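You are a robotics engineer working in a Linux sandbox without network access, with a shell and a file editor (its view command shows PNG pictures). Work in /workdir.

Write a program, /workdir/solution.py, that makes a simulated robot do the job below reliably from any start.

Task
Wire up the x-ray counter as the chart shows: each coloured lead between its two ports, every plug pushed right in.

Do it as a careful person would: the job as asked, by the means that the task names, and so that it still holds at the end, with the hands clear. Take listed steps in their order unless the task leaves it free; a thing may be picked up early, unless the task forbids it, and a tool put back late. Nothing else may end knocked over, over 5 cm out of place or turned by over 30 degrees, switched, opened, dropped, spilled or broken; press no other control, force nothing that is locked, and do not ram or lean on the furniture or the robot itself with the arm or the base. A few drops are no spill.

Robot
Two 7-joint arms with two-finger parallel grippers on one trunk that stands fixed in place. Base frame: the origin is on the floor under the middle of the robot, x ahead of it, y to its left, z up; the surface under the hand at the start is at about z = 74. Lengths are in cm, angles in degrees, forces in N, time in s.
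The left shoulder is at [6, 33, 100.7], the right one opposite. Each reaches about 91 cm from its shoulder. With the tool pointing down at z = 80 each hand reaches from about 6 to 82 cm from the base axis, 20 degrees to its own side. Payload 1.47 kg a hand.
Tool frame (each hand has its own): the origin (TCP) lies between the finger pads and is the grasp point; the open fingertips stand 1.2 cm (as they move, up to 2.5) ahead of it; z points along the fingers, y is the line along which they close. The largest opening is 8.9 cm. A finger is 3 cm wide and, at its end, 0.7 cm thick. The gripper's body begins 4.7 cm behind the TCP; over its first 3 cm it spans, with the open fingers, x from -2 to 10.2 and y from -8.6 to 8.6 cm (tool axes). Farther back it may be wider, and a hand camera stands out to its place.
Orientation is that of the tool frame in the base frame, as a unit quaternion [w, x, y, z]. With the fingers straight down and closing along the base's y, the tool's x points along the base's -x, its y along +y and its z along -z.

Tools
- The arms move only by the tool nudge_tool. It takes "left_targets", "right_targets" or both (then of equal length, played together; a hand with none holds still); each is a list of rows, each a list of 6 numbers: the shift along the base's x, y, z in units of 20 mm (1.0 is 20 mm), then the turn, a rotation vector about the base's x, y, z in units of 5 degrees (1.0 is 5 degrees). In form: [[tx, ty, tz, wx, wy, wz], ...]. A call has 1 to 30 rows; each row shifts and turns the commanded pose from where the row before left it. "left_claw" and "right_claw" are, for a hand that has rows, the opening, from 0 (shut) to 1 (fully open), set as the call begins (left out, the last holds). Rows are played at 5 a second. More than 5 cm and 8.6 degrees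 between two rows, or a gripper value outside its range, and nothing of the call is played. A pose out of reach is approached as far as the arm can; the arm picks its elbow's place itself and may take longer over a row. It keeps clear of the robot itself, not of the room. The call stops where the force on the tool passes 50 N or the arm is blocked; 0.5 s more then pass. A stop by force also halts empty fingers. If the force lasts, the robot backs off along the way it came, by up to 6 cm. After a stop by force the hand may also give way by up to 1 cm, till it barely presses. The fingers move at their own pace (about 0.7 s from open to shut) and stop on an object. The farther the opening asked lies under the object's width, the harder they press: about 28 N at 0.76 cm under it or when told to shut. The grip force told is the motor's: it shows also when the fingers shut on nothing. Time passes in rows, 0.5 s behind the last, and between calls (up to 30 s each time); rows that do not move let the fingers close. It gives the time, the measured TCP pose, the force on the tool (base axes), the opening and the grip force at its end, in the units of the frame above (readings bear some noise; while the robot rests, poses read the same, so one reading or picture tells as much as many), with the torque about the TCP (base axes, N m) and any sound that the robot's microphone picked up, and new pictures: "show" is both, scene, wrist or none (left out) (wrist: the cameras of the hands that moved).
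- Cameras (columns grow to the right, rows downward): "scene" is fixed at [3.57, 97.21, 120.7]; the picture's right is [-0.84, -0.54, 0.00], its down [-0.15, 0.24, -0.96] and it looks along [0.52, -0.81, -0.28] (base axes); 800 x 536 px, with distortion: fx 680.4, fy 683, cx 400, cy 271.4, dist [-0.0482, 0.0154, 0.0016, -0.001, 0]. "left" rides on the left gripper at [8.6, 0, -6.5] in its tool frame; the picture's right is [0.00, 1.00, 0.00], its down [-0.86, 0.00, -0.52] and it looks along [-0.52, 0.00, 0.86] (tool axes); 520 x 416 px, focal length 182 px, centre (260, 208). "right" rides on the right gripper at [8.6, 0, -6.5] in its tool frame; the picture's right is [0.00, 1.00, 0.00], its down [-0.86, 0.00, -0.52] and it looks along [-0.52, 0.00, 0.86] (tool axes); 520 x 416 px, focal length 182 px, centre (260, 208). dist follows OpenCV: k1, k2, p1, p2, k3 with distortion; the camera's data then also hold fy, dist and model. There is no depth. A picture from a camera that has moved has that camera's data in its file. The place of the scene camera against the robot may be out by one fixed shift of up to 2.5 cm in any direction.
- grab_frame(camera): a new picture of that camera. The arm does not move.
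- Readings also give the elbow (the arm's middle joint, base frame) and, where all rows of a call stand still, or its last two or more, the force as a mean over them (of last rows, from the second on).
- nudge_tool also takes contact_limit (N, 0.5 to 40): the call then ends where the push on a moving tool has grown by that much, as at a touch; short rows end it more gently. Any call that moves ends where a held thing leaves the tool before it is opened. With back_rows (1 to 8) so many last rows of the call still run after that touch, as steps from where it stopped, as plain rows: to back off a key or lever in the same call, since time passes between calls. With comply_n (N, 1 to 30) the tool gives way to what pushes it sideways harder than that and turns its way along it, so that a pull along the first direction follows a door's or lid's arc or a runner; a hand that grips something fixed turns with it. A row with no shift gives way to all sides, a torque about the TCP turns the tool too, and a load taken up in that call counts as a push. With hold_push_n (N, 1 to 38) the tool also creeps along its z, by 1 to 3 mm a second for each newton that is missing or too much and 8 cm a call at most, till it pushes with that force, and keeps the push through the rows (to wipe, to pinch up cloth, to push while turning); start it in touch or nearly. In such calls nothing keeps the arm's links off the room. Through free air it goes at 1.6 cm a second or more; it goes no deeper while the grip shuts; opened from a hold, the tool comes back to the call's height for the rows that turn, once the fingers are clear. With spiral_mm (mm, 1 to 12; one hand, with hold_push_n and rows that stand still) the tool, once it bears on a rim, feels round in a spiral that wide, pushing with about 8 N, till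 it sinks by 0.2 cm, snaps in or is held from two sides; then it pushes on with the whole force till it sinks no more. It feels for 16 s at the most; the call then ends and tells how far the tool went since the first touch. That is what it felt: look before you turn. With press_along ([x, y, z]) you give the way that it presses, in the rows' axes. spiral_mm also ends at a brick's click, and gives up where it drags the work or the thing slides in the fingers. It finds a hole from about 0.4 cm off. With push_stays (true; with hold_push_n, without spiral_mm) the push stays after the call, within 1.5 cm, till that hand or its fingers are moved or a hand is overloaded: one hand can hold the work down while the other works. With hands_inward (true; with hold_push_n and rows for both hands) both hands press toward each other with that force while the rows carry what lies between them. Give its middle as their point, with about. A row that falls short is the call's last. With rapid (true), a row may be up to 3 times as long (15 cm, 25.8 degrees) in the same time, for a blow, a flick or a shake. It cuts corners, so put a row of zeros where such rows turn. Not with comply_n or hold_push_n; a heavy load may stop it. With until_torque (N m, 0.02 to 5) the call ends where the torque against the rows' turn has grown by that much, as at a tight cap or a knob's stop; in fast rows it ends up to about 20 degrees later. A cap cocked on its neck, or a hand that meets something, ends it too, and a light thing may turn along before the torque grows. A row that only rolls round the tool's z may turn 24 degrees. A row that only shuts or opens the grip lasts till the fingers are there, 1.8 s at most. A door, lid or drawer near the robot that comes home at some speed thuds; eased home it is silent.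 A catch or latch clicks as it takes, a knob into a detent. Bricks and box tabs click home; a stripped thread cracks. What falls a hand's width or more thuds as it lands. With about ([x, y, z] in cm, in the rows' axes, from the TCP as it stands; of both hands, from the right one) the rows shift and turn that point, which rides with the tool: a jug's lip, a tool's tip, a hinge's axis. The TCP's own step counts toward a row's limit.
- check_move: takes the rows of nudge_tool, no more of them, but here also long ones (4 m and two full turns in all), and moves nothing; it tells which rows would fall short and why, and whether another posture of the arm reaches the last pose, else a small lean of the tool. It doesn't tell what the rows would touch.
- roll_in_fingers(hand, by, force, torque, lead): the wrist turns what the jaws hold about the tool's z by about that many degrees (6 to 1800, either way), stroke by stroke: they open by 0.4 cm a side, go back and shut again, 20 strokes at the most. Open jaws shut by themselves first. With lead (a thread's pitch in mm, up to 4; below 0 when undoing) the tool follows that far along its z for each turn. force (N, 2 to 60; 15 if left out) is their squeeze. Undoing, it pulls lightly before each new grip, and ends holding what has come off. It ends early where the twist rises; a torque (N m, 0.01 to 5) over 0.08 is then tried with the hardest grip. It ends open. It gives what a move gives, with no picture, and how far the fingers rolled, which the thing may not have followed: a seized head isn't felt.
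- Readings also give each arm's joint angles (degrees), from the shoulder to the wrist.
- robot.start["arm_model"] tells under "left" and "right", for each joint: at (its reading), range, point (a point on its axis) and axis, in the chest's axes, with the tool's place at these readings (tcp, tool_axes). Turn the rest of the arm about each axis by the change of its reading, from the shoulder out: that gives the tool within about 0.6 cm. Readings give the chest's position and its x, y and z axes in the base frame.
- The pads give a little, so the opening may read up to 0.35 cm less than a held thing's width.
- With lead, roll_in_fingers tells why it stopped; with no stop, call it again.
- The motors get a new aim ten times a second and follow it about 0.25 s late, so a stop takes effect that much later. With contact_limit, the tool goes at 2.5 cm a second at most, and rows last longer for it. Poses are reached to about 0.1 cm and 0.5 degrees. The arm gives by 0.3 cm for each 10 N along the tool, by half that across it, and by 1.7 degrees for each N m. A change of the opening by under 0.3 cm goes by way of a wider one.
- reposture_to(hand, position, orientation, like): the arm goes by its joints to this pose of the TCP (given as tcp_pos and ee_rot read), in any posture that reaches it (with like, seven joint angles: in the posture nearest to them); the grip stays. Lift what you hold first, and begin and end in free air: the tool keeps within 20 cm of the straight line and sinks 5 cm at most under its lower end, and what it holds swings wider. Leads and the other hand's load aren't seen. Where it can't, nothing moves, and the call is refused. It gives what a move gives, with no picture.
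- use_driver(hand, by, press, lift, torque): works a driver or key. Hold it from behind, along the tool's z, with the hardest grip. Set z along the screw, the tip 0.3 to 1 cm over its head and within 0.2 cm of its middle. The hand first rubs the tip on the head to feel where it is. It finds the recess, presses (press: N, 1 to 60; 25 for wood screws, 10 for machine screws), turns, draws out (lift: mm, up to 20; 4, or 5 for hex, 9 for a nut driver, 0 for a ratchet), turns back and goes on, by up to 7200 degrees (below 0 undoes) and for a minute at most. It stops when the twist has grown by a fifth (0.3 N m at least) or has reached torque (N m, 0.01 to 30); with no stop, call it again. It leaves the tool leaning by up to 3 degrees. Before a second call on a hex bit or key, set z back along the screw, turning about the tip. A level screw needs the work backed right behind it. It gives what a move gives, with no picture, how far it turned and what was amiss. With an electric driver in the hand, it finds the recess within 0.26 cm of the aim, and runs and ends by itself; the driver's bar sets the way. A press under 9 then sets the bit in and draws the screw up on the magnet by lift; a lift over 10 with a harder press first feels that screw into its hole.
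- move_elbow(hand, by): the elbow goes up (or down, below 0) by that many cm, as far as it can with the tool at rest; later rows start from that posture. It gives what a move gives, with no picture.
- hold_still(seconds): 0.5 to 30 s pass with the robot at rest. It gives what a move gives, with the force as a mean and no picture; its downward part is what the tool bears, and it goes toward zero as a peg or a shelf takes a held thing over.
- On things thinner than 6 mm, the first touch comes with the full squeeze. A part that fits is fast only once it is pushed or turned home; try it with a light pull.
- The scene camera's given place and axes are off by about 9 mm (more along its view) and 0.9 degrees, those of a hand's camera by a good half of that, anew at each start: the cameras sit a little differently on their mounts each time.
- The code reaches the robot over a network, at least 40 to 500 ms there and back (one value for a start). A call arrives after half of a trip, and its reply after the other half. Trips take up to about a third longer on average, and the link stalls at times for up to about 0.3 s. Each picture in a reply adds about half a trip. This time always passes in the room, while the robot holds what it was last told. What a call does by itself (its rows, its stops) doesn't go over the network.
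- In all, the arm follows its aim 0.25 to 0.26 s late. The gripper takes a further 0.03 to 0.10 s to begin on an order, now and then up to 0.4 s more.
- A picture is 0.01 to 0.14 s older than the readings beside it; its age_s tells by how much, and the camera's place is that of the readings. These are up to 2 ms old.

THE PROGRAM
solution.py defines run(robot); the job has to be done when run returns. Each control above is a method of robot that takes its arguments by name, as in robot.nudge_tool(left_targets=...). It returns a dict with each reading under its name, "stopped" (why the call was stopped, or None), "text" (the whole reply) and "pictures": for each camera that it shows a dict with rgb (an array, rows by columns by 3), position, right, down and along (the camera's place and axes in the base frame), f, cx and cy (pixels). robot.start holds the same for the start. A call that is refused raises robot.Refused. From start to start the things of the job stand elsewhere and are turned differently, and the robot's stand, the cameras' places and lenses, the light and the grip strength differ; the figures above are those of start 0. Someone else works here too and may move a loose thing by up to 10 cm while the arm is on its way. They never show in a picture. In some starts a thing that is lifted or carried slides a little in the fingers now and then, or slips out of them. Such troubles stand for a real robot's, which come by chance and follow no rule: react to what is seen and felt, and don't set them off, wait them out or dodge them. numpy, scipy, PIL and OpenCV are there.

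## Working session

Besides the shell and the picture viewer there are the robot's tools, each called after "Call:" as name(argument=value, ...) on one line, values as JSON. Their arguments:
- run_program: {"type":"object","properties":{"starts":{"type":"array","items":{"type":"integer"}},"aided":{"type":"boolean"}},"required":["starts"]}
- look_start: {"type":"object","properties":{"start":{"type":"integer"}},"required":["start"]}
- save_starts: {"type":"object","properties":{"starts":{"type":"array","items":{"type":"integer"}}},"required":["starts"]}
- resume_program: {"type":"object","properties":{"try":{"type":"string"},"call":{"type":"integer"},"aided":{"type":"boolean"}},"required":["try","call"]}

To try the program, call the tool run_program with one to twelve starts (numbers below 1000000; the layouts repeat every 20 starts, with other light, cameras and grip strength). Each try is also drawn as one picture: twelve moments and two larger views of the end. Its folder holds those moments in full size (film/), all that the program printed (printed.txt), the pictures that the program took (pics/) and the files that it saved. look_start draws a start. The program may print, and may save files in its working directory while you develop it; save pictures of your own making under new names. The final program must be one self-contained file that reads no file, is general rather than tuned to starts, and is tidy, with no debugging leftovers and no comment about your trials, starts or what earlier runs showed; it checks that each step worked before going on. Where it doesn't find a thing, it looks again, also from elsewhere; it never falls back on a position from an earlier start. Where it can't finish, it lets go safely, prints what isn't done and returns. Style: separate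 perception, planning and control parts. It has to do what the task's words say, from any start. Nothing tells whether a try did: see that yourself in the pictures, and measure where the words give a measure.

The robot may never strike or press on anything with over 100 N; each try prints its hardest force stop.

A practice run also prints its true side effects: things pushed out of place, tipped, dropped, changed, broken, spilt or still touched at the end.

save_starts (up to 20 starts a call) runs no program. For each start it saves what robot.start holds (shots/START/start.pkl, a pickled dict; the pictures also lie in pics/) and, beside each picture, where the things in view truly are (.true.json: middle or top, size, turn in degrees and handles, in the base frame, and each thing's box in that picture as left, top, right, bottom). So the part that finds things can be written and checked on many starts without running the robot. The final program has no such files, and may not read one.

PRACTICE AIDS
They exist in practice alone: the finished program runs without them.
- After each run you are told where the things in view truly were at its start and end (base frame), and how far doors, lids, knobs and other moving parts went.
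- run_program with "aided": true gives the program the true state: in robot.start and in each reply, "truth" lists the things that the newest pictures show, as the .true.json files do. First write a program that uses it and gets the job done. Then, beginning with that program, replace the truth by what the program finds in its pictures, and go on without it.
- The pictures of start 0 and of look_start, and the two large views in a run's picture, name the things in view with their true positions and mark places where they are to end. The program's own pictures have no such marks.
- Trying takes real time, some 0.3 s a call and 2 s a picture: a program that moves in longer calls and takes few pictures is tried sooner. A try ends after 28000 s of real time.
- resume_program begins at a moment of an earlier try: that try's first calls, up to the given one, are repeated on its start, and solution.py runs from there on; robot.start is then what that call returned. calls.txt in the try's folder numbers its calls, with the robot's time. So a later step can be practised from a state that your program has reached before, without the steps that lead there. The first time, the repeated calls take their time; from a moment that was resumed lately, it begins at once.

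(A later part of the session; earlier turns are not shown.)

```bash
cd /workdir && cat src/e_control.py
```

```text
# ----------------------------------------------------------------------------------------------
# Control: one arm
# ----------------------------------------------------------------------------------------------

STILL = [0.0] * 6
NARROW = 2.5  # the opening with which an empty hand travels
ASTRIDE = 0.85  # the opening that clears a plug's boot, but not its barrel
HELD_WIDTH = (1.05, 1.56)
ARM_STIFFNESS = 20.0  # N per cm, toward the panel
ARM_SAG = 0.25  # cm that the hand would sink for each cm of push toward the panel


class Hitch(Exception):
    """A step did not work; the job looks again and retries."""


def row_between(a, b):
    spin = Rotation.from_matrix(b.R @ a.R.T).as_rotvec(degrees=True)
    return [float(value) for value in (*(b.p - a.p) / 2.0, *spin / 5.0)]


class Arm:
    """Moves one hand and keeps its latest readings, its camera and its own measure of the rig."""

    def __init__(self, robot, hand):
        self.robot, self.hand = robot, hand
        self.reply = robot.start
        self.eye = Eye(robot.start, hand)
        self.rig = None
        self.load = None  # colour and grip of the plug in the fingers
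        self.sounds = Counter()

    @property
    def pose(self):
        return tool_pose(self.reply, self.hand)

    @property
    def opening(self):
        return float(self.reply[self.hand + "_gripper_width"])

    @property
    def force(self):
        return np.array(self.reply.get(self.hand + "_mean force", self.reply[self.hand + "_ft_force"]))

    @property
    def points(self):
        points = hand_points(round(self.opening * 4) / 4)
        return points if self.load is None else np.vstack([points, plug_points(*self.load)])

    def play(self, rows, opening=None, look=False, **options):
        """Plays the rows. Returns why they were stopped, or None."""
        if opening is not None:
            options[self.hand + "_claw"] = float(np.clip(opening / FULL_OPENING, 0.0, 1.0))
        for first in range(0, len(rows), 30):
            show = "wrist" if look and first + 30 >= len(rows) else "none"
            self.reply = self.robot.nudge_tool(**{self.hand + "_targets": rows[first:first + 30]},
                                               show=show, **options)
            heard = " ".join(line for line in self.reply["text"].splitlines() if line.startswith("heard"))
            self.sounds.update(sound for sound in ("snap", "pop") if sound in heard)
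            if self.reply["stopped"]:
                break
        return self.reply["stopped"]

    def rows_along(self, waypoints, step):
        rows, last = [], self.pose
        for waypoint in waypoints:
            if np.abs(row_between(last, waypoint)).max() > 0.005:
                for pose in between(self.hand, last, waypoint, step, min(8.0, 2.4 * step)):
                    rows.append(row_between(last, pose))
                    last = pose
                rows.append(STILL)
        return rows + [STILL]

    def move(self, *waypoints, step=4.0, opening=None, look=False):
        """Goes through free air; with `look`, returns the view from the last waypoint."""
        stopped = self.play(self.rows_along(waypoints, step) + [STILL] * look, opening, look)
        if stopped:
            raise Hitch(f"the {self.hand} hand was stopped: {stopped}")
        if np.linalg.norm(self.pose.p - waypoints[-1].p) > 1.5:
            raise Hitch(f"the {self.hand} hand fell short of its goal")
        return ColourView(self.eye, self.reply) if look else None

    def line_up(self, goal, free_axis, tolerance=0.06):
        """Corrects the pose until it is right across `free_axis`; along it, less care is taken."""
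        for _ in range(5):
            error = goal.p - self.pose.p
            along = error @ free_axis
            turned = 5.0 * np.linalg.norm(row_between(self.pose, goal)[3:])
            if np.linalg.norm(error - along * free_axis) < tolerance and abs(along) < 0.3 and turned < 1.0:
                break
            self.move(goal, step=1.5)
            tolerance += 0.015

    def feel_to(self, goal, limit, step=0.3):
        """Goes slowly to the goal or to the first touch."""
        self.play(self.rows_along([goal], step), contact_limit=limit)

    def push(self, way, force, **options):
        """Pushes level along `way`, starting in touch or nearly."""
        along = [float(value) for value in unit(way + ARM_SAG * UP)]
        self.play([STILL] * 12, hold_push_n=force, press_along=along, **options)

    def ease_off(self, way):
        """Draws back until the hand no longer pushes."""
        for _ in range(3):
            push = -self.force @ way
            if push < 4.0:
                break
            back = self.pose.shifted(-(way + ARM_SAG * UP) * push / ARM_STIFFNESS / 2)
            self.play([row_between(self.pose, back)] * 2 + [STILL] * 3)

    def set_opening(self, opening):
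        self.play([STILL] * 2, opening)

    def let_go(self):
        self.load = None
        self.set_opening(NARROW)

    def keep_elbow_in(self):
        """Raises an elbow that leans outward, so that the arm stays within the shoulders' width."""
        if SIDE[self.hand] * self.reply[self.hand + "_elbow"][1] > 37.0:
            self.reply = self.robot.move_elbow(hand=self.hand, by=6.0)


# ----------------------------------------------------------------------------------------------
# Control: what is known of the leads
# ----------------------------------------------------------------------------------------------

RIGHT_IN = 0.3  # a plug that shows farther out of its socket than this is pressed again


class Progress:
    """The chart's wiring, the plugs that are in their ports, and where the others lie."""

    def __init__(self):
        self.wiring = {}  # colour: its two ports
        self.gaps = {}  # port with a plug in it: how far that plug last showed from right in
        self.fast = set()  # ports whose plugs are known to be right in
        self.loose = {colour: [] for colour in COLOURS}
        self.failures = Counter()

    def filled(self, colour):
        return [port for port in self.wiring[colour] if port in self.gaps]

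    def empty(self, colour):
        return [port for port in self.wiring[colour] if port not in self.gaps]

    def unfinished(self):
        return [(colour, port) for colour, ports in self.wiring.items() for port in ports if port not in self.fast]

    def lost(self):
        return [colour for colour in COLOURS if len(self.loose[colour]) < len(self.empty(colour))]

    def forget(self, colour, plug):
        self.loose[colour] = [other for other in self.loose[colour] if other is not plug]

    def note_ports(self, view, rig):
        for colour, ports in self.wiring.items():
            for port in (port for port in ports if shows_port(view, rig.port(port))):
                gap = plug_gap(view, colour, rig.port(port))
                if gap is None or gap > RIGHT_IN:
                    self.fast.discard(port)
                if gap is None:
                    self.gaps.pop(port, None)
                else:
                    self.gaps[port] = gap

    def note_plugs(self, view, rig, colour):
        """Updates the places of this colour's loose plugs, and returns those that are in view."""
        count = len(self.empty(colour))
        seen = find_loose_plugs(view, rig, colour, self.filled(colour))[:count] if count else []
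        for plug in seen:
            nearest = min(self.loose[colour], key=lambda other: np.linalg.norm(other.p - plug.p), default=None)
            if nearest is not None and np.linalg.norm(nearest.p - plug.p) < 15.0:
                self.forget(colour, nearest)
        self.loose[colour] = (seen + self.loose[colour])[:count]
        return seen

    def errands(self, rig):
        return [errand for colour in COLOURS
                for errand in list_errands(rig, colour, self.empty(colour), self.loose[colour])]


# ----------------------------------------------------------------------------------------------
# Control: the job
# ----------------------------------------------------------------------------------------------

MOST_STEPS, MOST_FAILURES, MOST_DRAGS, MOST_SEARCHES = 60, 9, 3, 4
PUSH_FORCE, PRESS_FORCE = 20.0, 22.0


class Job:
    def __init__(self, robot):
        self.robot = robot
        self.troubles = (Hitch, robot.Refused)
        self.arms = {hand: Arm(robot, hand) for hand in HANDS}
        self.arm = self.arms["left"]  # the one at work
        self.progress = Progress()
        self.drags = self.searches = 0

    # Moving about

    def room(self, arm):
        return Room(arm.rig, self.progress.gaps)

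    def travel(self, arm, goal, *onward, look=False, opening=None):
        """Takes the hand over the leads and round the units to the goal, then straight onward."""
        room = self.room(arm)
        if arm.pose.p[2] < arm.rig.board_z + TRAVEL_HEIGHT - 0.5:
            arm.move(rise_pose(room, arm.pose, arm.points), step=2.0)
        route = plan_route(room, arm.hand, arm.pose, goal, arm.points)
        return arm.move(*route, *onward, step=2.5 if arm.load else 4.0, look=look, opening=opening)

    def descend(self, arm, goal, **options):
        """Travels to a low pose by way of the place above it."""
        return self.travel(arm, rise_pose(self.room(arm), goal, arm.points), goal, **options)

    def park(self, arm, work_y):
        goal = parking_pose(arm.hand, arm.rig.crate, work_y)
        if np.linalg.norm(goal.p - arm.pose.p) > 3.0:
            self.travel(arm, goal, opening=NARROW)
            arm.keep_elbow_in()

    def take_turn(self, hand, *ys):
        """Parks the other hand clear of these places along the crate, and returns this one's arm."""
        self.park(self.arms[other_hand(hand)], min(ys) if hand == "left" else max(ys))
        self.arm = self.arms[hand]
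        return self.arm

    # Looking

    def find_rig(self):
        """Finds the board, from other places too if need be, and has each hand survey it."""
        views = [View(arm.eye, self.robot.start) for arm in self.arms.values()]
        self.arms["right"].keep_elbow_in()
        for back, out in ((8.0, 6.0), (-6.0, 14.0), (0.0, 0.0)):
            crate = find_board(views)
            for arm in self.arms.values():
                arm.rig = Rig({"crate": crate, "detector": crate @ level_pose(0, DETECTOR_Y, 0, 0)})
            try:
                self.survey(self.take_turn("right", 0.0), 0.0)
                self.survey(self.take_turn("left", 13.0), 13.0)
                return
            except self.troubles as trouble:
                print(f"Looking again: {trouble}.")
            views = [self.travel(arm, tool_pose(self.robot.start, hand).shifted([-back, SIDE[hand] * out, 0]),
                                 look=True) for hand, arm in self.arms.items()]
        raise Hitch("the counter was not found")

    def survey(self, arm, y):
        """Finds both units, and calibrates this hand's camera on their sockets."""
        view = self.travel(arm, survey_poses(arm.eye, arm.rig.crate, y)[0], look=True, opening=NARROW)
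        crate = find_unit(view, ports_of("crate"), arm.rig.crate)
        detector = crate and find_unit(view, ports_of("detector"), crate[0] @ level_pose(0, DETECTOR_Y, 0, 0))
        if not detector:
            raise Hitch("the sockets were not found")
        arm.rig = Rig({"crate": crate[0], "detector": detector[0]})
        arm.eye.neutral = board_chroma(view, arm.rig.crate)
        sightings = [(view, {**crate[1], **detector[1]})]
        for pose in survey_poses(arm.eye, arm.rig.crate, y)[1:]:
            view = self.travel(arm, pose, look=True)
            sightings.append((view, track_ports(view, arm.rig, PORTS, 1.2)))
            arm.rig, miss = calibrate(arm.eye, arm.rig, sightings)
        if miss > 0.5 or min(len(seen) for _, seen in sightings) < 4:
            raise Hitch("the sockets' places do not agree between the views")

    def read_wiring(self):
        """Reads the chart in one picture after another, until two agree."""
        arm = self.take_turn("left", 13.0)
        views = (self.travel(arm, pose, look=True).rgb for pose in chart_poses(arm.eye, arm.rig.crate))
        readings = []
        for rgb in itertools.chain([self.robot.start["pictures"]["scene"]["rgb"]], views):
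            reading = read_chart(rgb)
            if reading in readings:
                return reading
            if reading:
                readings.append(reading)
        if len(readings) != 1:
            raise Hitch("the chart could not be read")
        return readings[0]

    def look_over(self, arm, y, x=-14.0):
        """Looks down on the board and notes the plugs, both in the ports and loose."""
        self.take_turn(arm.hand, y)
        view = self.travel(arm, overview_pose(arm.eye, arm.rig.crate, y, x), look=True)
        self.progress.note_ports(view, arm.rig)
        for colour in COLOURS:
            self.progress.note_plugs(view, arm.rig, colour)

    def search(self):
        """Looks from one place after another until every plug is accounted for."""
        spots = [(y, x) for x in (-14.0, -24.0, -8.0) for y in sorted((20.0, 42.0, -2.0, -20.0),
                 key=lambda y: nearer_hand(y) != self.arm.hand)]
        for y, x in spots:
            self.look_over(self.arms[nearer_hand(y)], y, x)
            if not self.progress.lost():
                return
        self.searches += 1

    def refind_units(self, arm):
        """Looks whether a unit has been moved, and if so tells both arms its new place."""
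        y = 13.0 if arm.hand == "left" else 0.0
        self.take_turn(arm.hand, y)
        view = self.travel(arm, survey_poses(arm.eye, arm.rig.crate, y)[0], look=True)
        for name, known in list(arm.rig.units.items()):
            empty = [port for port in ports_of(name) if port not in self.progress.gaps]
            found = known
            if len(empty) > 1:
                found = (find_unit(view, empty, known) or [known])[0]
            elif empty and (shift := port_shift(view, arm.rig, empty[0], 1.5)) is not None:
                found = known.shifted(shift)
            if np.linalg.norm(found.p - known.p) > 0.5:
                for each in self.arms.values():
                    each.rig.units[name] = each.rig.units[name] @ known.inverse() @ found

    # Handling a plug

    def measure_plug(self, arm, colour, expected):
        """Looks at a loose plug from above, from the side and from close by. Returns it and its grasp."""
        room = self.room(arm)
        top = self.travel(arm, plug_view_pose(room, arm.eye, expected, NARROW, 2.0), look=True, opening=NARROW)
        self.progress.forget(colour, expected)
        seen = self.progress.note_plugs(top, arm.rig, colour)
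        flat = min(seen, key=lambda other: np.linalg.norm(other.p - expected.p), default=None)
        if flat is None or np.linalg.norm(flat.p - expected.p) > 6.0 or abs(wrap(flat.yaw - expected.yaw)) > 45.0:
            raise Hitch(f"the {colour} plug is not where it was")
        self.progress.forget(colour, flat)
        views = [top]

        def refit(view):
            views.append(view)
            plug = fit_loose_plug(views, colour, flat, arm.rig.floor_z(barrel_middle(flat)))
            if plug is None:
                raise Hitch(f"the views of the {colour} plug do not agree")
            grasp = plan_grasp(room, colour, plug, top)
            if grasp is None:
                raise Hitch(f"there is no room to grasp the {colour} plug")
            return plug, grasp

        _, grasp = refit(self.travel(arm, plug_view_pose(room, arm.eye, flat, NARROW, 11.0), look=True))
        return refit(self.descend(arm, grasp.lifted(3.0), look=True, opening=grasp.opening))

    def pick_up(self, arm, colour, expected):
        """Grasps a loose plug and lifts it. Returns the pose in which it lay."""
        plug, grasp = self.measure_plug(arm, colour, expected)
        arm.move(grasp.lifted(1.3), step=1.5, opening=grasp.opening)
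        arm.line_up(grasp.lifted(1.3), UP, 0.12)
        arm.feel_to(grasp.tool, 4.0)
        arm.set_opening(0.0)
        if not within(arm.opening, HELD_WIDTH):
            arm.set_opening(grasp.opening)
            arm.move(grasp.lifted(2.0), step=1.0)
            raise Hitch(f"the fingers did not shut on the {colour} plug alone")
        arm.load = (colour, Grip.between(arm.pose, plug))
        arm.move(grasp.lifted(2.0), step=1.0)
        return plug

    def put_down(self, arm, plug):
        """Lays the held plug down at this pose and lets go."""
        goal = plug @ arm.load[1].tool_in_plug
        self.descend(arm, goal.shifted(1.5 * UP))
        arm.feel_to(goal.shifted(-0.2 * UP), 3.0)
        arm.let_go()

    def lay_aside(self, arm):
        """Lays whatever the fingers still hold on a free part of the board."""
        if arm.load and arm.opening > 0.25:
            crate, y = arm.rig.crate, float(np.clip(arm.rig.y_of(arm.pose), -16.0, 27.0))
            view = self.travel(arm, Pose(crate.to_outer([-13.0, y, 12.0]), tool_attitude(crate.yaw)), look=True)
            self.put_down(arm, plan_resting_place(arm.rig, view, arm.load[0], y))
        elif arm.load:
            arm.let_go()

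    def drag(self, errand, shift):
        """Draws a whole lead along the board by one of its plugs."""
        arm = self.take_turn(errand.hand, errand.plug_y, errand.plug_y + shift)
        plug = self.pick_up(arm, errand.colour, errand.plug)
        x, y, _ = barrel_middle(plug) + shift * arm.rig.crate.R[:, 1]
        self.progress.loose[errand.colour] = []
        self.put_down(arm, plug_at([x, y, arm.rig.floor_z([x, y, 0.0]) + PLUG_RADIUS], plug.yaw))
        self.look_over(arm, errand.plug_y - 0.5 * shift)

    def line_up_with_port(self, arm, port):
        """Brings the held plug's pin close in front of the socket. Returns the socket's pose."""
        colour, grip = arm.load
        view = self.descend(arm, plugging_pose(arm.rig.port(port), grip, PIN_LENGTH[colour] + 2.0), look=True)
        if not (within(arm.opening, HELD_WIDTH) and sits_as_gripped(view, colour, grip)):
            raise Hitch(f"the {colour} plug has slid in the fingers")
        shift = port_shift(view, arm.rig, port, 0.8)
        if shift is None:
            raise Hitch(f"{port} is not where it was")
        arm.rig.units[PORTS[port][0]] = arm.rig.units[PORTS[port][0]].shifted(shift)
        socket = arm.rig.port(port)
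        arm.line_up(plugging_pose(socket, grip, PIN_LENGTH[colour] + 0.6), socket.axis)
        return socket

    def plug_in(self, arm, port):
        """Feels the held plug's pin into the socket, pushes it home and lets go."""
        socket = self.line_up_with_port(arm, port)
        colour, grip = arm.load
        home, start = plugging_pose(socket, grip, 0.0), arm.pose

        def entered():
            gap = (home.p - arm.pose.p) @ socket.axis
            return gap < PIN_LENGTH[colour] - 0.35 and within(arm.opening, HELD_WIDTH)

        arm.sounds["snap"] = 0
        arm.feel_to(home, 4.0, step=0.15)
        if not entered() and within(arm.opening, HELD_WIDTH):
            arm.play([STILL] * 5, hold_push_n=10.0, spiral_mm=6.0, press_along=socket.axis.tolist())
        if not entered():
            arm.ease_off(socket.axis)
            arm.move(start.shifted(-1.5 * socket.axis), step=1.0)
            raise Hitch(f"the {colour} plug did not find its way into {port}")
        arm.push(socket.axis, PUSH_FORCE)
        self.leave_port(arm, port)
        if arm.sounds["snap"]:
            self.progress.fast.add(port)

    def leave_port(self, arm, port):
        axis = arm.rig.port(port).axis
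        arm.ease_off(axis)
        arm.let_go()
        self.progress.gaps[port] = 0.0
        arm.move(arm.pose.shifted(-1.0 * axis + 3.0 * UP), step=1.0)

    def connect(self, errand):
        arm = self.take_turn(errand.hand, errand.plug_y, errand.port_y)
        self.pick_up(arm, errand.colour, errand.plug)
        if not (arm.load[1].suits_plugging and within(errand.port_y, PLUGGING_RANGE[arm.hand])):
            raise Hitch(f"the {errand.colour} plug needs another grip")
        self.plug_in(arm, errand.port)
        self.look_over(arm, 0.5 * errand.port_y + 4.5 + 4.0 * SIDE[arm.hand])

    def press_home(self, port):
        """Presses a plug that is in its socket by the back of its barrel, where it cannot slip."""
        y = self.arm.rig.y_of(self.arm.rig.port(port))
        arm = self.take_turn(self.arm.hand if within(y, PLUGGING_RANGE[self.arm.hand]) else nearer_hand(y), y)
        socket = arm.rig.port(port)
        behind = pressing_pose(socket, max(self.progress.gaps[port], 0.0) + 0.6)
        self.descend(arm, behind.shifted(2.5 * UP), opening=NARROW)
        arm.feel_to(behind, 4.0)
        arm.line_up(behind, socket.axis, 0.1)
        arm.set_opening(ASTRIDE)
        arm.sounds["snap"] = 0
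        arm.feel_to(pressing_pose(socket, 0.0), 4.0, step=0.15)
        arm.push(socket.axis, PRESS_FORCE)
        gap = (pressing_pose(socket, 0.0).p - arm.pose.p) @ socket.axis
        self.leave_port(arm, port)
        if arm.sounds["snap"] or gap < RIGHT_IN:
            self.progress.fast.add(port)
        self.look_over(arm, 0.5 * y + 4.5 + 4.0 * SIDE[arm.hand])

    # The whole job

    def step(self):
        """Does the next piece of work. Returns False if there is none."""
        progress = self.progress
        if sum(arm.sounds.pop("pop", 0) for arm in self.arms.values()):
            progress.fast.clear()
        unpressed = [port for port in progress.gaps
                     if port not in progress.fast and progress.failures[port] < MOST_FAILURES]
        if unpressed:
            progress.failures[unpressed[0]] += 1
            self.press_home(unpressed[0])
            return True
        if progress.lost() and self.searches < MOST_SEARCHES:
            self.search()
        errands = [errand for errand in progress.errands(self.arm.rig)
                   if progress.failures[errand.port] < MOST_FAILURES]
        if not errands:
            return bool(progress.lost()) and self.searches < MOST_SEARCHES
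        drag = self.drags < MOST_DRAGS and plan_drag(errands)
        if drag:
            self.drags += 1
            self.drag(*drag)
        else:
            errand = next_errand(errands, progress.failures, self.arm.hand)
            progress.failures[errand.port] += 1
            self.connect(errand)
        return True

    def recover(self):
        """Frees the hand after a hitch, and looks at how things stand now."""
        arm = self.arm
        try:
            self.lay_aside(arm)
            y = float(np.clip(arm.rig.y_of(arm.pose), -20.0, 42.0))
            self.refind_units(arm)
            self.look_over(arm, y)
        except self.troubles as trouble:
            print(f"Letting go: {trouble}.")
            arm.let_go()

    def wire_up(self):
        """Works until nothing is left to do, and a last look at all ports confirms that."""
        self.find_rig()
        self.progress.wiring = self.read_wiring()
        checked = False
        for _ in range(MOST_STEPS):
            try:
                if self.step():
                    checked = False
                elif checked:
                    return
                else:
                    for y in (22.0, -2.0):
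                        self.look_over(self.arms[nearer_hand(y)], y)
                    checked = True
            except self.troubles as trouble:
                print(f"Trying again: {trouble}.")
                self.recover()

    def withdraw(self):
        """Leaves both hands empty and clear of the leads."""
        for arm in (self.arm, self.arms[other_hand(self.arm.hand)]):
            try:
                if arm.rig is not None:
                    self.lay_aside(arm)
                    self.park(arm, 9.0)
            except self.troubles as trouble:
                print(f"The {arm.hand} hand is not parked: {trouble}.")
                arm.let_go()

    def report(self):
        if not self.progress.wiring:
            print("Not done: no lead is plugged in.")
        elif not self.progress.unfinished():
            print("Done: all four leads are right in their ports.")
        for colour, port in self.progress.unfinished():
            print(f"Not done: the {colour} lead is not right in {port}.")


def run(robot):
    job = Job(robot)
    try:
        job.wire_up()
    except job.troubles as trouble:
        print(f"Giving up: {trouble}.")
    finally:
        job.withdraw()
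        job.report()
```

```bash
cd /workdir && cat src/b_sockets.py src/c_plugs.py
```

```text
# ----------------------------------------------------------------------------------------------
# Perception: cameras
# ----------------------------------------------------------------------------------------------

def tool_pose(reply, hand):
    w, x, y, z = reply[hand + "_ee_rot"]
    return Pose(np.array(reply[hand + "_tcp_pos"], float),
                Rotation.from_quat([x, y, z, w]).as_matrix())


def camera_pose(picture):
    axes = np.array([picture["right"], picture["down"], picture["along"]], float).T
    return Pose(np.array(picture["position"], float), Rotation.from_matrix(axes).as_matrix())


def small_pose(values):
    return Pose(np.array(values[:3]), Rotation.from_rotvec(values[3:], degrees=True).as_matrix())


class Eye:
    """A hand camera: its given place on the hand, and how far it truly sits from that."""

    def __init__(self, reply, hand):
        self.hand = hand
        self.mount = tool_pose(reply, hand).inverse() @ camera_pose(reply["pictures"][hand])
        self.error = np.zeros(6)
        self.neutral = np.zeros(2)


class View:
    """One picture of a hand camera, with the tool's pose at that moment."""

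    def __init__(self, eye, reply):
        picture = reply["pictures"][eye.hand]
        self.eye = eye
        self.rgb = np.asarray(picture["rgb"])[:, :, :3].astype(np.float32)
        self.grey = self.rgb.mean(axis=2)
        self.f = float(picture["f"])
        self.centre = np.array([picture["cx"], picture["cy"]]) - 0.5
        self.tool = Pose(tool_pose(reply, eye.hand).p, camera_pose(picture).R @ eye.mount.R.T)
        self.opening = float(reply[eye.hand + "_gripper_width"])

    def camera(self, error=None):
        return self.tool @ self.eye.mount @ small_pose(self.eye.error if error is None else error)

    def project(self, points, camera=None):
        """Pixels of base-frame points; those behind the camera land far outside the picture."""
        local = (camera or self.camera()).to_local(points)
        depth = local[..., 2:]
        pixels = local[..., :2] / np.maximum(depth, 0.5) * self.f + self.centre
        return np.where(depth > 0.5, pixels, -1e4)

    def rays(self, pixels):
        flat = (np.asarray(pixels, float) - self.centre) / self.f
        return np.concatenate([flat, np.ones_like(flat[..., :1])], axis=-1) @ self.camera().R.T

    def on_level(self, pixels, z):
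        """Where the pixels' rays meet the height z, and the depth there."""
        rays, origin = self.rays(pixels), self.camera().p
        depth = (z - origin[2]) / np.minimum(rays[..., 2], -1e-3)
        return origin + rays * depth[..., None], depth

    def in_picture(self, pixels, margin=0):
        rows, columns = self.grey.shape
        return ((pixels >= margin) & (pixels <= np.array([columns, rows]) - 1 - margin)).all(-1)

    def sample(self, image, points, outside=0.0):
        """An image of this view's size, read at a grid of base-frame points."""
        pixels = self.project(points).astype(np.float32)
        return cv2.remap(image.astype(np.float32), pixels[..., 0], pixels[..., 1],
                         cv2.INTER_LINEAR, borderValue=outside)


# ----------------------------------------------------------------------------------------------
# Perception: board, sockets and calibration
# ----------------------------------------------------------------------------------------------

def find_board(views):
    """A rough pose of the crate, from the front and side edges of the dark, bluish board."""
    step = 0.5
    depth, width = int(15 / step), int((BOARD_Y[1] - BOARD_Y[0]) / step)
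    xs, ys = np.arange(0, 70, step), np.arange(-70, 75, step)
    grid = np.stack([*np.meshgrid(xs, ys, indexing="ij"), np.zeros((len(xs), len(ys)))], axis=-1)
    logs = [np.log(cv2.GaussianBlur(view.rgb, (0, 0), 1.0) + 10.0) for view in views]

    def edge(top, axis, sign):
        """From 0 to 1: how clearly the picture turns bluer and darker along this way."""
        change = sign * (np.roll(top, -2, axis) - np.roll(top, 2, axis))
        return np.clip(np.minimum((change[..., 2] - change[..., 0]) / 0.1, -change[..., 1] / 0.25), 0, 1)

    def along(edges, length, axis):
        return ndimage.uniform_filter1d(edges, length, axis, mode="constant", origin=-(length // 2))

    best = (-np.inf, None)
    for yaw in np.arange(-30.0, 30.1, 1.5):
        frame = level_pose(0, 0, TABLE_Z + BOARD_THICKNESS, yaw)
        score = 0.0
        for view, log in zip(views, logs):
            top = view.sample(log, frame.to_outer(grid), outside=(np.nan,) * 3)
            front, right, left = (np.nan_to_num(edge(top, *way)) for way in ((0, 1), (1, 1), (1, -1)))
            score = score + (3 * along(front, width, 1)[:, :-width] + along(right, depth, 0)[:, :-width]
                             + along(left, depth, 0)[:, width:])
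        score = ndimage.gaussian_filter(score, 1.5)
        i, j = np.unravel_index(score.argmax(), score.shape)
        if score[i, j] > best[0]:
            corner = np.array([xs[i] - BOARD_X[0], ys[j] - BOARD_Y[0], 0.0])
            best = (score[i, j], Pose(frame.to_outer(corner), frame.R))
    return best[1]


SOCKET_STEP = 0.06


def socket_template(blur, extent):
    """A dark hole in a light bush, inside a metal ring; cut off `extent` from its middle."""
    span = np.arange(-24, 25) * SOCKET_STEP
    radius = np.hypot(*np.meshgrid(span, span))
    shade = np.select([radius < 0.3, radius < 0.5, radius < 0.85], [0.15, 1.0, 0.7], 0.95)
    kept = np.abs(span) <= extent
    return cv2.GaussianBlur(shade.astype(np.float32), (0, 0), blur / SOCKET_STEP)[kept][:, kept]


def peak_offset(before, at, after):
    return 0.5 * (before - after) / min(before - 2 * at + after, -1e-9)


def spot_sockets(view, panel, y_range, z_reach, extent=1.1):
    """Pixels and scores of whatever looks like a socket on a strip of the panel's plane."""
    ys = np.arange(y_range[0] - 1.2, y_range[1] + 1.2, SOCKET_STEP)
    zs = PORT_HEIGHT + np.arange(-z_reach - 1.2, z_reach + 1.2, SOCKET_STEP)
    y, z = np.meshgrid(ys, zs)
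    points = panel.to_outer(np.stack([0 * y, y, z], axis=-1))
    strip = view.sample(view.grey, points)
    inside = view.in_picture(view.project(points), 5)
    distance = np.linalg.norm(points - view.camera().p, axis=-1).min()
    template = socket_template(max(0.06, 0.9 * distance / view.f), extent)
    half = template.shape[0] // 2
    likeness = np.pad(cv2.matchTemplate(strip, template, cv2.TM_CCOEFF_NORMED), half)
    near, wide = (cv2.GaussianBlur(strip, (0, 0), s / SOCKET_STEP) for s in (0.14, 0.3))
    hole = (wide - near) / (wide + 10.0)
    likeness = ndimage.maximum_filter(likeness, 5)
    peaks = (hole == ndimage.maximum_filter(hole, 15)) & (hole > 0.015) & (likeness > 0.55) & inside
    found = []
    for i, j in zip(*np.nonzero(peaks)):
        place = [0.0, ys[j] + SOCKET_STEP * peak_offset(*hole[i, j - 1:j + 2]),
                 zs[i] + SOCKET_STEP * peak_offset(*hole[i - 1:i + 2, j])]
        found.append((view.project(panel.to_outer(place)), float(likeness[i, j])))
    return found


def match_ports(view, ports, guess, reach):
    """Finds a unit within `reach` of its guessed pose by the spacing of these empty ports.

    Returns its pose and the pixel of each port that is seen, or None.
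    """
    offsets = np.array([PORTS[port][1] for port in ports])
    spots = spot_sockets(view, guess, (offsets.min() - reach, offsets.max() + reach), reach)
    if len(spots) < 2:
        return None
    pixels, scores = np.array([s[0] for s in spots]), np.array([s[1] for s in spots])
    places = view.on_level(pixels, guess.p[2] + PORT_HEIGHT)[0]
    best = (0.0, None)
    for a, b in itertools.permutations(range(len(spots)), 2):
        yaw = bearing(places[a] - places[b]) - 90.0
        if abs(wrap(yaw - guess.yaw)) > 20.0:
            continue
        for m, n in itertools.combinations(range(len(ports)), 2):
            scale = np.linalg.norm(places[a] - places[b]) / (offsets[m] - offsets[n])
            if abs(scale - 1.0) > 0.07:
                continue
            left = (places[a] - places[b]) / (offsets[m] - offsets[n])
            origin = places[a] - offsets[m] * left
            away = np.linalg.norm((origin - guess.p)[:2])
            misses = np.linalg.norm(origin + offsets[:, None, None] * left - places, axis=-1)
            seen = np.nonzero(misses.min(axis=1) < 0.45)[0]
            which = misses.argmin(axis=1)[seen]
            score = scores[which].sum() - 0.02 * away - misses[seen, which].mean()
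            if away < reach + 1.0 and len(seen) >= min(5, len(ports)) and score > best[0]:
                best = (score, (level_pose(*origin[:2], guess.p[2], yaw),
                                {ports[k]: pixels[w] for k, w in zip(seen, which)}))
    return best[1]


def find_unit(view, ports, guess):
    """Like match_ports, but searches outward from the guess by more than a hand's width."""
    for x, y in sorted(itertools.product((0, -5, 5, -10, 10), repeat=2), key=np.linalg.norm):
        found = match_ports(view, ports, guess @ level_pose(x, y, 0, 0), 4.0)
        if found:
            return found
    return None


def track_ports(view, rig, ports, reach, extent=1.1):
    """The pixel of each of these ports that shows within `reach` of where it is expected."""
    sightings = {}
    for port in ports:
        pose, offset = rig.port(port), PORTS[port][1]
        if unit(pose.p - view.camera().p) @ pose.axis < 0.4:
            continue
        panel = rig.units[PORTS[port][0]]
        spots = spot_sockets(view, panel, (offset - reach, offset + reach), reach, extent)
        if spots:
            sightings[port] = max(spots, key=lambda spot: spot[1])[0]
    return sightings


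def port_shift(view, rig, port, reach):
    """The level shift of an empty port from where it is expected, or None if it does not show.

    Only the socket's middle is compared, as the fingers or a held plug may hide its ring.
    """
    pixel = track_ports(view, rig, [port], reach, extent=0.55).get(port)
    expected = rig.port(port).p
    return None if pixel is None else view.on_level(pixel, expected[2])[0] - expected


def calibrate(eye, rig, sightings):
    """Fits the camera's place on the hand and both units to sockets seen from several poses.

    `sightings` lists (view, {port: pixel}). Returns the rig and the median miss in pixels.
    """
    def unpack(v):
        return Rig({"crate": level_pose(v[7], v[8], v[6], v[9]),
                    "detector": level_pose(v[10], v[11], v[6], v[12])})

    def misses(v):
        trial = unpack(v)
        return np.concatenate([
            (view.project([trial.port(port).p for port in seen], view.camera(v[:6]))
             - list(seen.values())).ravel() for view, seen in sightings if seen])

    def cost(v):
        priors = [v[:3] / 0.6, v[3:6] / 0.7, (v[6:] - first[6:]) / 5.0, [(v[12] - v[9]) / 3.0]]
        return np.concatenate([misses(v), 0.25 * np.concatenate(priors)])

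    crate, detector = rig.crate, rig.units["detector"]
    first = np.r_[eye.error, rig.board_z, crate.p[:2], crate.yaw, detector.p[:2], detector.yaw]
    fit = least_squares(cost, first, loss="soft_l1", f_scale=0.4).x
    eye.error = fit[:6]
    return unpack(fit), float(np.median(np.abs(misses(fit))))


# ----------------------------------------------------------------------------------------------
# Perception: plugs
# ----------------------------------------------------------------------------------------------

# Typical (log red/green, log blue/green) of each lead, counted from that of the board.
CHROMA = {"red": (1.1, -0.15), "green": (-0.8, -0.62), "blue": (-0.33, 0.55), "yellow": (0.25, -1.3)}
# Profiles (distance behind the shoulder, radius) of a plug's barrel, boot and cable as they show.
COLOURED_PIECES = (((0.8, 0.65), (2.67, 0.65), (2.82, 0.52)),
                   ((2.8, 0.4), (4.0, 0.28)),
                   ((4.0, 0.21), (6.5, 0.21)))
COLLAR = ((0.0, 0.62), (0.8, 0.62))
SWELL = 0.3  # pixels by which blur widens a coloured outline
CABLE_SWING = ((4.9, 0.6), (7.0, 1.2))
BARREL_MIDDLE = (COLLAR_END + BARREL_END) / 2
RING = np.stack([np.cos(np.radians(np.arange(0, 360, 15))), np.sin(np.radians(np.arange(0, 360, 15)))], 1)
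NORMALS = np.stack([np.cos(np.radians(np.arange(0, 360, 10))), np.sin(np.radians(np.arange(0, 360, 10)))])


def chroma(rgb):
    log = np.log(cv2.GaussianBlur(rgb, (0, 0), 0.6) + 6.0)
    return np.stack([log[..., 0] - log[..., 1], log[..., 2] - log[..., 1]], axis=-1)


def board_chroma(view, crate):
    x, y = np.meshgrid(np.arange(-18, -3, 0.5), np.arange(-10, 25, 0.5))
    samples = view.sample(chroma(view.rgb), crate.to_outer(np.stack([x, y, 0 * x], -1)), (np.nan,) * 2)
    return np.nanmedian(samples.reshape(-1, 2), axis=0)


def colour_strengths(tint):
    """For each lead colour: about 1 where the tint is that colour, 0 where it is grey or another."""
    ways = np.array([CHROMA[colour] for colour in COLOURS], np.float32)
    lengths = np.linalg.norm(ways, axis=1)
    along = tint @ (ways / lengths[:, None]).T
    nearest = along.argmax(axis=-1)
    return {colour: np.where(nearest == k, along[..., k] / lengths[k], 0.0).astype(np.float32)
            for k, colour in enumerate(COLOURS)}


class ColourView(View):
    """A view that also knows which pixels show a lead and which show the hand's own fingers."""

    def __init__(self, eye, reply):
        super().__init__(eye, reply)
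        self.strength = colour_strengths(chroma(self.rgb) - eye.neutral)
        self.hand = np.zeros(self.grey.shape, np.uint8)
        for part in finger_parts(self.opening) + body_parts()[:1]:
            pixels = np.clip(self.project(self.tool.to_outer(part)), -2000, 2000)
            if (pixels > -2000).all():
                cv2.fillConvexPoly(self.hand, cv2.convexHull(np.round(pixels).astype(np.int32)), 1)

    def leads(self, colours=COLOURS):
        return np.any([self.strength[colour] > 0.55 for colour in colours], axis=0)


def piece_distance(view, camera, plug, pixels, profile):
    """Signed pixel distance from the outline of a convex piece; `profile` lists (setback, radius)."""
    points = np.vstack([np.c_[np.full(len(RING), -setback), radius * RING] for setback, radius in profile])
    outline = view.project(plug.to_outer(points), camera)
    way = outline[-len(RING):].mean(axis=0) - outline[:len(RING)].mean(axis=0)
    normals = turn("z", bearing(way))[:2, :2] @ NORMALS
    return (pixels @ normals - (outline @ normals).max(axis=0)).max(axis=1)


class Silhouette:
    """The coloured pixels round a plug in one view, to be compared with those of a plug's pose."""

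    def __init__(self, view, colour, plug, whole=False):
        self.view, self.camera = view, view.camera()
        middle = plug.to_outer([-BARREL_MIDDLE, 0, 0])
        centre = view.project(middle)
        self.scale = view.f / max(self.camera.to_local(middle)[2], 3.0)
        reach = int(2.5 * self.scale)
        offsets = np.stack(np.meshgrid(*[np.arange(-reach, reach + 1, 1 + reach // 45)] * 2), -1).reshape(-1, 2)
        pixels = np.round(centre).astype(int) + offsets[np.linalg.norm(offsets, axis=1) <= reach]
        pixels = pixels[view.in_picture(pixels)]
        others = ndimage.binary_dilation(view.leads([c for c in COLOURS if c != colour]))
        pixels = pixels[~(others | (view.hand > 0))[pixels[:, 1], pixels[:, 0]]]
        if not whole and len(pixels):
            cable = piece_distance(view, self.camera, plug, pixels, CABLE_SWING)
            pixels = pixels[(cable > 0) & (self.distance(plug, pixels) < 0.45 * self.scale)]
        self.pixels = pixels.astype(float)
        strength = view.strength[colour][pixels[:, 1], pixels[:, 0]]
        full = np.median(strength[strength > 0.5]) if (strength > 0.5).any() else 1.0
        self.seen = np.clip((strength / full - 0.15) / 0.5, 0, 1)

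    def distance(self, plug, pixels):
        def piece(profile):
            return piece_distance(self.view, self.camera, plug, pixels, profile)

        distance = np.min([piece(profile) for profile in COLOURED_PIECES], axis=0)
        if plug.to_local(self.camera.p)[0] > -COLLAR_END:
            distance = np.maximum(distance, -piece(COLLAR))
        return distance

    def misses(self, plug, swell=SWELL):
        if not len(self.pixels):
            return np.zeros(0)
        return 0.5 - 0.5 * np.tanh(self.distance(plug, self.pixels) - swell) - self.seen

    def agreement(self, plug):
        """Overlap over union of the seen and the expected outline; 0 if too little is in view."""
        expected = self.misses(plug) + self.seen
        if expected.sum() < 1.2 * self.scale ** 2:
            return 0.0
        return float(np.minimum(expected, self.seen).sum() / np.maximum(expected, self.seen).sum())


def plug_at(middle, yaw, pitch=0.0):
    axes = attitude(yaw, pitch)
    return Pose(np.asarray(middle, float) + BARREL_MIDDLE * axes[:, 0], axes)


def barrel_middle(plug):
    return plug.to_outer([-BARREL_MIDDLE, 0.0, 0.0])


def fit_outline(views, colour, build, first, sigmas, rounds=2):
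    """Fits the values from which `build` makes a plug's pose, each held near `first` by its sigma.

    Returns the pose and its agreement with each view.
    """
    first, sigmas = np.r_[first, SWELL], np.r_[sigmas, 0.3]
    values = first
    for _ in range(rounds):
        shapes = [Silhouette(view, colour, build(values)) for view in views]

        def cost(v):
            return np.concatenate([*(shape.misses(build(v), v[-1]) for shape in shapes),
                                   0.5 * (v - first) / sigmas])

        values = least_squares(cost, values, loss="soft_l1", f_scale=0.5, x_scale=np.minimum(sigmas, 5),
                               max_nfev=15, ftol=1e-4).x
    return build(values), [shape.agreement(build(values)) for shape in shapes]


def fit_plug(views, colour, guess, flat):
    """A plug's pose from its outline: lying flat at the guess's height, or freely in space."""
    middle = barrel_middle(guess)
    if flat:
        return fit_outline(views, colour, lambda v: plug_at([v[0], v[1], middle[2]], v[2]),
                           [*middle[:2], guess.yaw], [2.0, 2.0, 30.0])
    return fit_outline(views, colour, lambda v: plug_at(v[:3], v[3], v[4]),
                       [*middle, guess.yaw, guess.pitch], [2.0, 2.0, 1.0, 30.0, 10.0])


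def find_loose_plugs(view, rig, colour, seated):
    """Poses of the plugs of this colour that lie in view, the clearest first.

    `seated` lists the ports in which this colour is plugged.
    """
    mask = (view.strength[colour] > 0.55) & (view.hand == 0)
    for port in seated:
        rim = rig.port(port).to_outer(corners((0.0, -3.2), (-0.9, 0.9), (-0.9, 0.9)))
        hull = cv2.convexHull(np.round(np.clip(view.project(rim), -2000, 2000)).astype(np.int32))
        mask &= cv2.fillConvexPoly(np.zeros_like(view.hand), hull, 1) == 0
    mask |= small_gaps(mask)
    rows, columns = np.indices(mask.shape)
    places, depth = view.on_level(np.stack([columns, rows], axis=-1), rig.board_z + PLUG_RADIUS)
    local = rig.crate.to_local(places)
    in_reach = (local[..., 0] > -30) & (local[..., 0] < 8) & (local[..., 1] > -42) & (local[..., 1] < 66)
    radius = ndimage.distance_transform_edt(mask) * depth / view.f
    labels, count = ndimage.label((radius > 0.42) & in_reach & (depth < 60))
    found = []
    for label in range(1, count + 1):
        blob = (labels == label) & (radius > 0.85 * radius[labels == label].max())
        if not 0.5 < radius[blob].max() < 1.5:
            continue
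        pixel = [columns[blob].mean(), rows[blob].mean()]
        middle = view.on_level(pixel, rig.floor_z(places[blob].mean(axis=0)) + PLUG_RADIUS)[0]
        shape = Silhouette(view, colour, plug_at(middle, 0.0), whole=True)
        yaws = np.arange(0.0, 360.0, 15.0)
        yaw = yaws[np.argmax([shape.agreement(plug_at(middle, yaw)) for yaw in yaws])]
        fits = [fit_plug([view], colour, plug_at(middle, yaw + flip), flat=True)[0] for flip in (0, 180)]
        plug = max(fits, key=shape.agreement)
        if shape.agreement(plug) > 0.5 and not rig.covers(barrel_middle(plug)) and all(
                np.linalg.norm(barrel_middle(plug) - barrel_middle(other)) > 1.0 for other, _ in found):
            found.append((plug, shape.agreement(plug)))
    return [plug for plug, _ in sorted(found, key=lambda item: -item[1])]


def small_gaps(mask):
    """The pinholes that highlights leave in a mask."""
    labels, _ = ndimage.label(~mask)
    return (np.bincount(labels.ravel()) < 25)[labels] & ~mask


def fit_loose_plug(views, colour, guess, floor):
    """A loose plug's pose from several views, the first from above; None if they do not agree.

    The plug may lie flat, or be raised and tilted by a cable.
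    """
    sight = views[0].camera().p - barrel_middle(guess)
    guesses = [guess.shifted(sight * height / sight[2]) for height in np.arange(0.0, 5.0, 0.7)]
    start = max(guesses, key=lambda pose: Silhouette(views[1], colour, pose).agreement(pose))
    plug, agreements = fit_plug(views, colour, start, flat=False)
    x, y, z = barrel_middle(plug)
    if abs(plug.pitch) < 2.0 and z < floor + PLUG_RADIUS + 0.12:
        plug, agreements = fit_plug(views, colour, plug_at([x, y, floor + PLUG_RADIUS], plug.yaw), flat=True)
    return plug if sorted(agreements)[-2] > 0.65 and agreements[-1] > 0.5 else None


def sits_as_gripped(view, colour, grip):
    """Whether the plug in the fingers shows where the grip says it is."""
    def build(v):
        return view.tool @ Grip(*v[:3]).plug_in_tool.shifted([0.0, v[3], 0.0])

    values = [grip.setback, grip.height, grip.tilt, 0.0]
    plug, (agreement,) = fit_outline([view], colour, build, values, [0.3, 0.15, 5.0, 0.1], rounds=3)
    seen = Grip.between(view.tool, plug)
    moved = view.project(barrel_middle(plug))[1] - view.project(barrel_middle(build(values)))[1]
    return (agreement > 0.7 and abs(moved) < 2.2 and abs(seen.tilt - grip.tilt) < 9.0
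            and abs(seen.setback - grip.setback) < 0.45)


def shows_port(view, socket):
    """Whether a plug in this socket would show well enough to be measured."""
    ends = socket.to_outer(corners((0.0, -BOOT_END), (-1.0, 1.0), (0.0,)))
    pixels = np.round(view.project(ends)).astype(int)
    sight = view.camera().p - socket.p
    return (view.in_picture(pixels, 4).all() and not view.hand[pixels[:, 1], pixels[:, 0]].any()
            and np.linalg.norm(sight) < 36.0 and unit(sight)[2] > 0.7)


def plug_gap(view, colour, socket):
    """How far the plug in this socket is from being right in; None if there is none."""
    def build(v):
        return socket @ Pose(np.array([-v[0], v[1], 0.0]), attitude(0.0, v[2]))

    guesses = [[gap, 0.0, 0.0] for gap in np.arange(0.0, PIN_LENGTH[colour], 0.6)]
    first = max(guesses, key=lambda v: Silhouette(view, colour, build(v)).agreement(build(v)))
    plug, (agreement,) = fit_outline([view], colour, build, first, [1.0, 0.3, 2.0])
    gap = -socket.to_local(plug.p)[0]
    return gap if agreement > 0.6 and gap < PIN_LENGTH[colour] + 0.2 else None


def lead_cover(view, plug, xs, ys, z, colours=COLOURS):
    """Square centimetres of lead that show on a level patch, given in the plug's level frame."""
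    step = 0.1
    x, y = np.meshgrid(np.arange(*xs, step), np.arange(*ys, step))
    points = level_pose(*plug.p[:2], z, plug.yaw).to_outer(np.stack([x, y, 0 * x], axis=-1))
    return float(view.sample(view.leads(colours), points).sum() * step ** 2)
```

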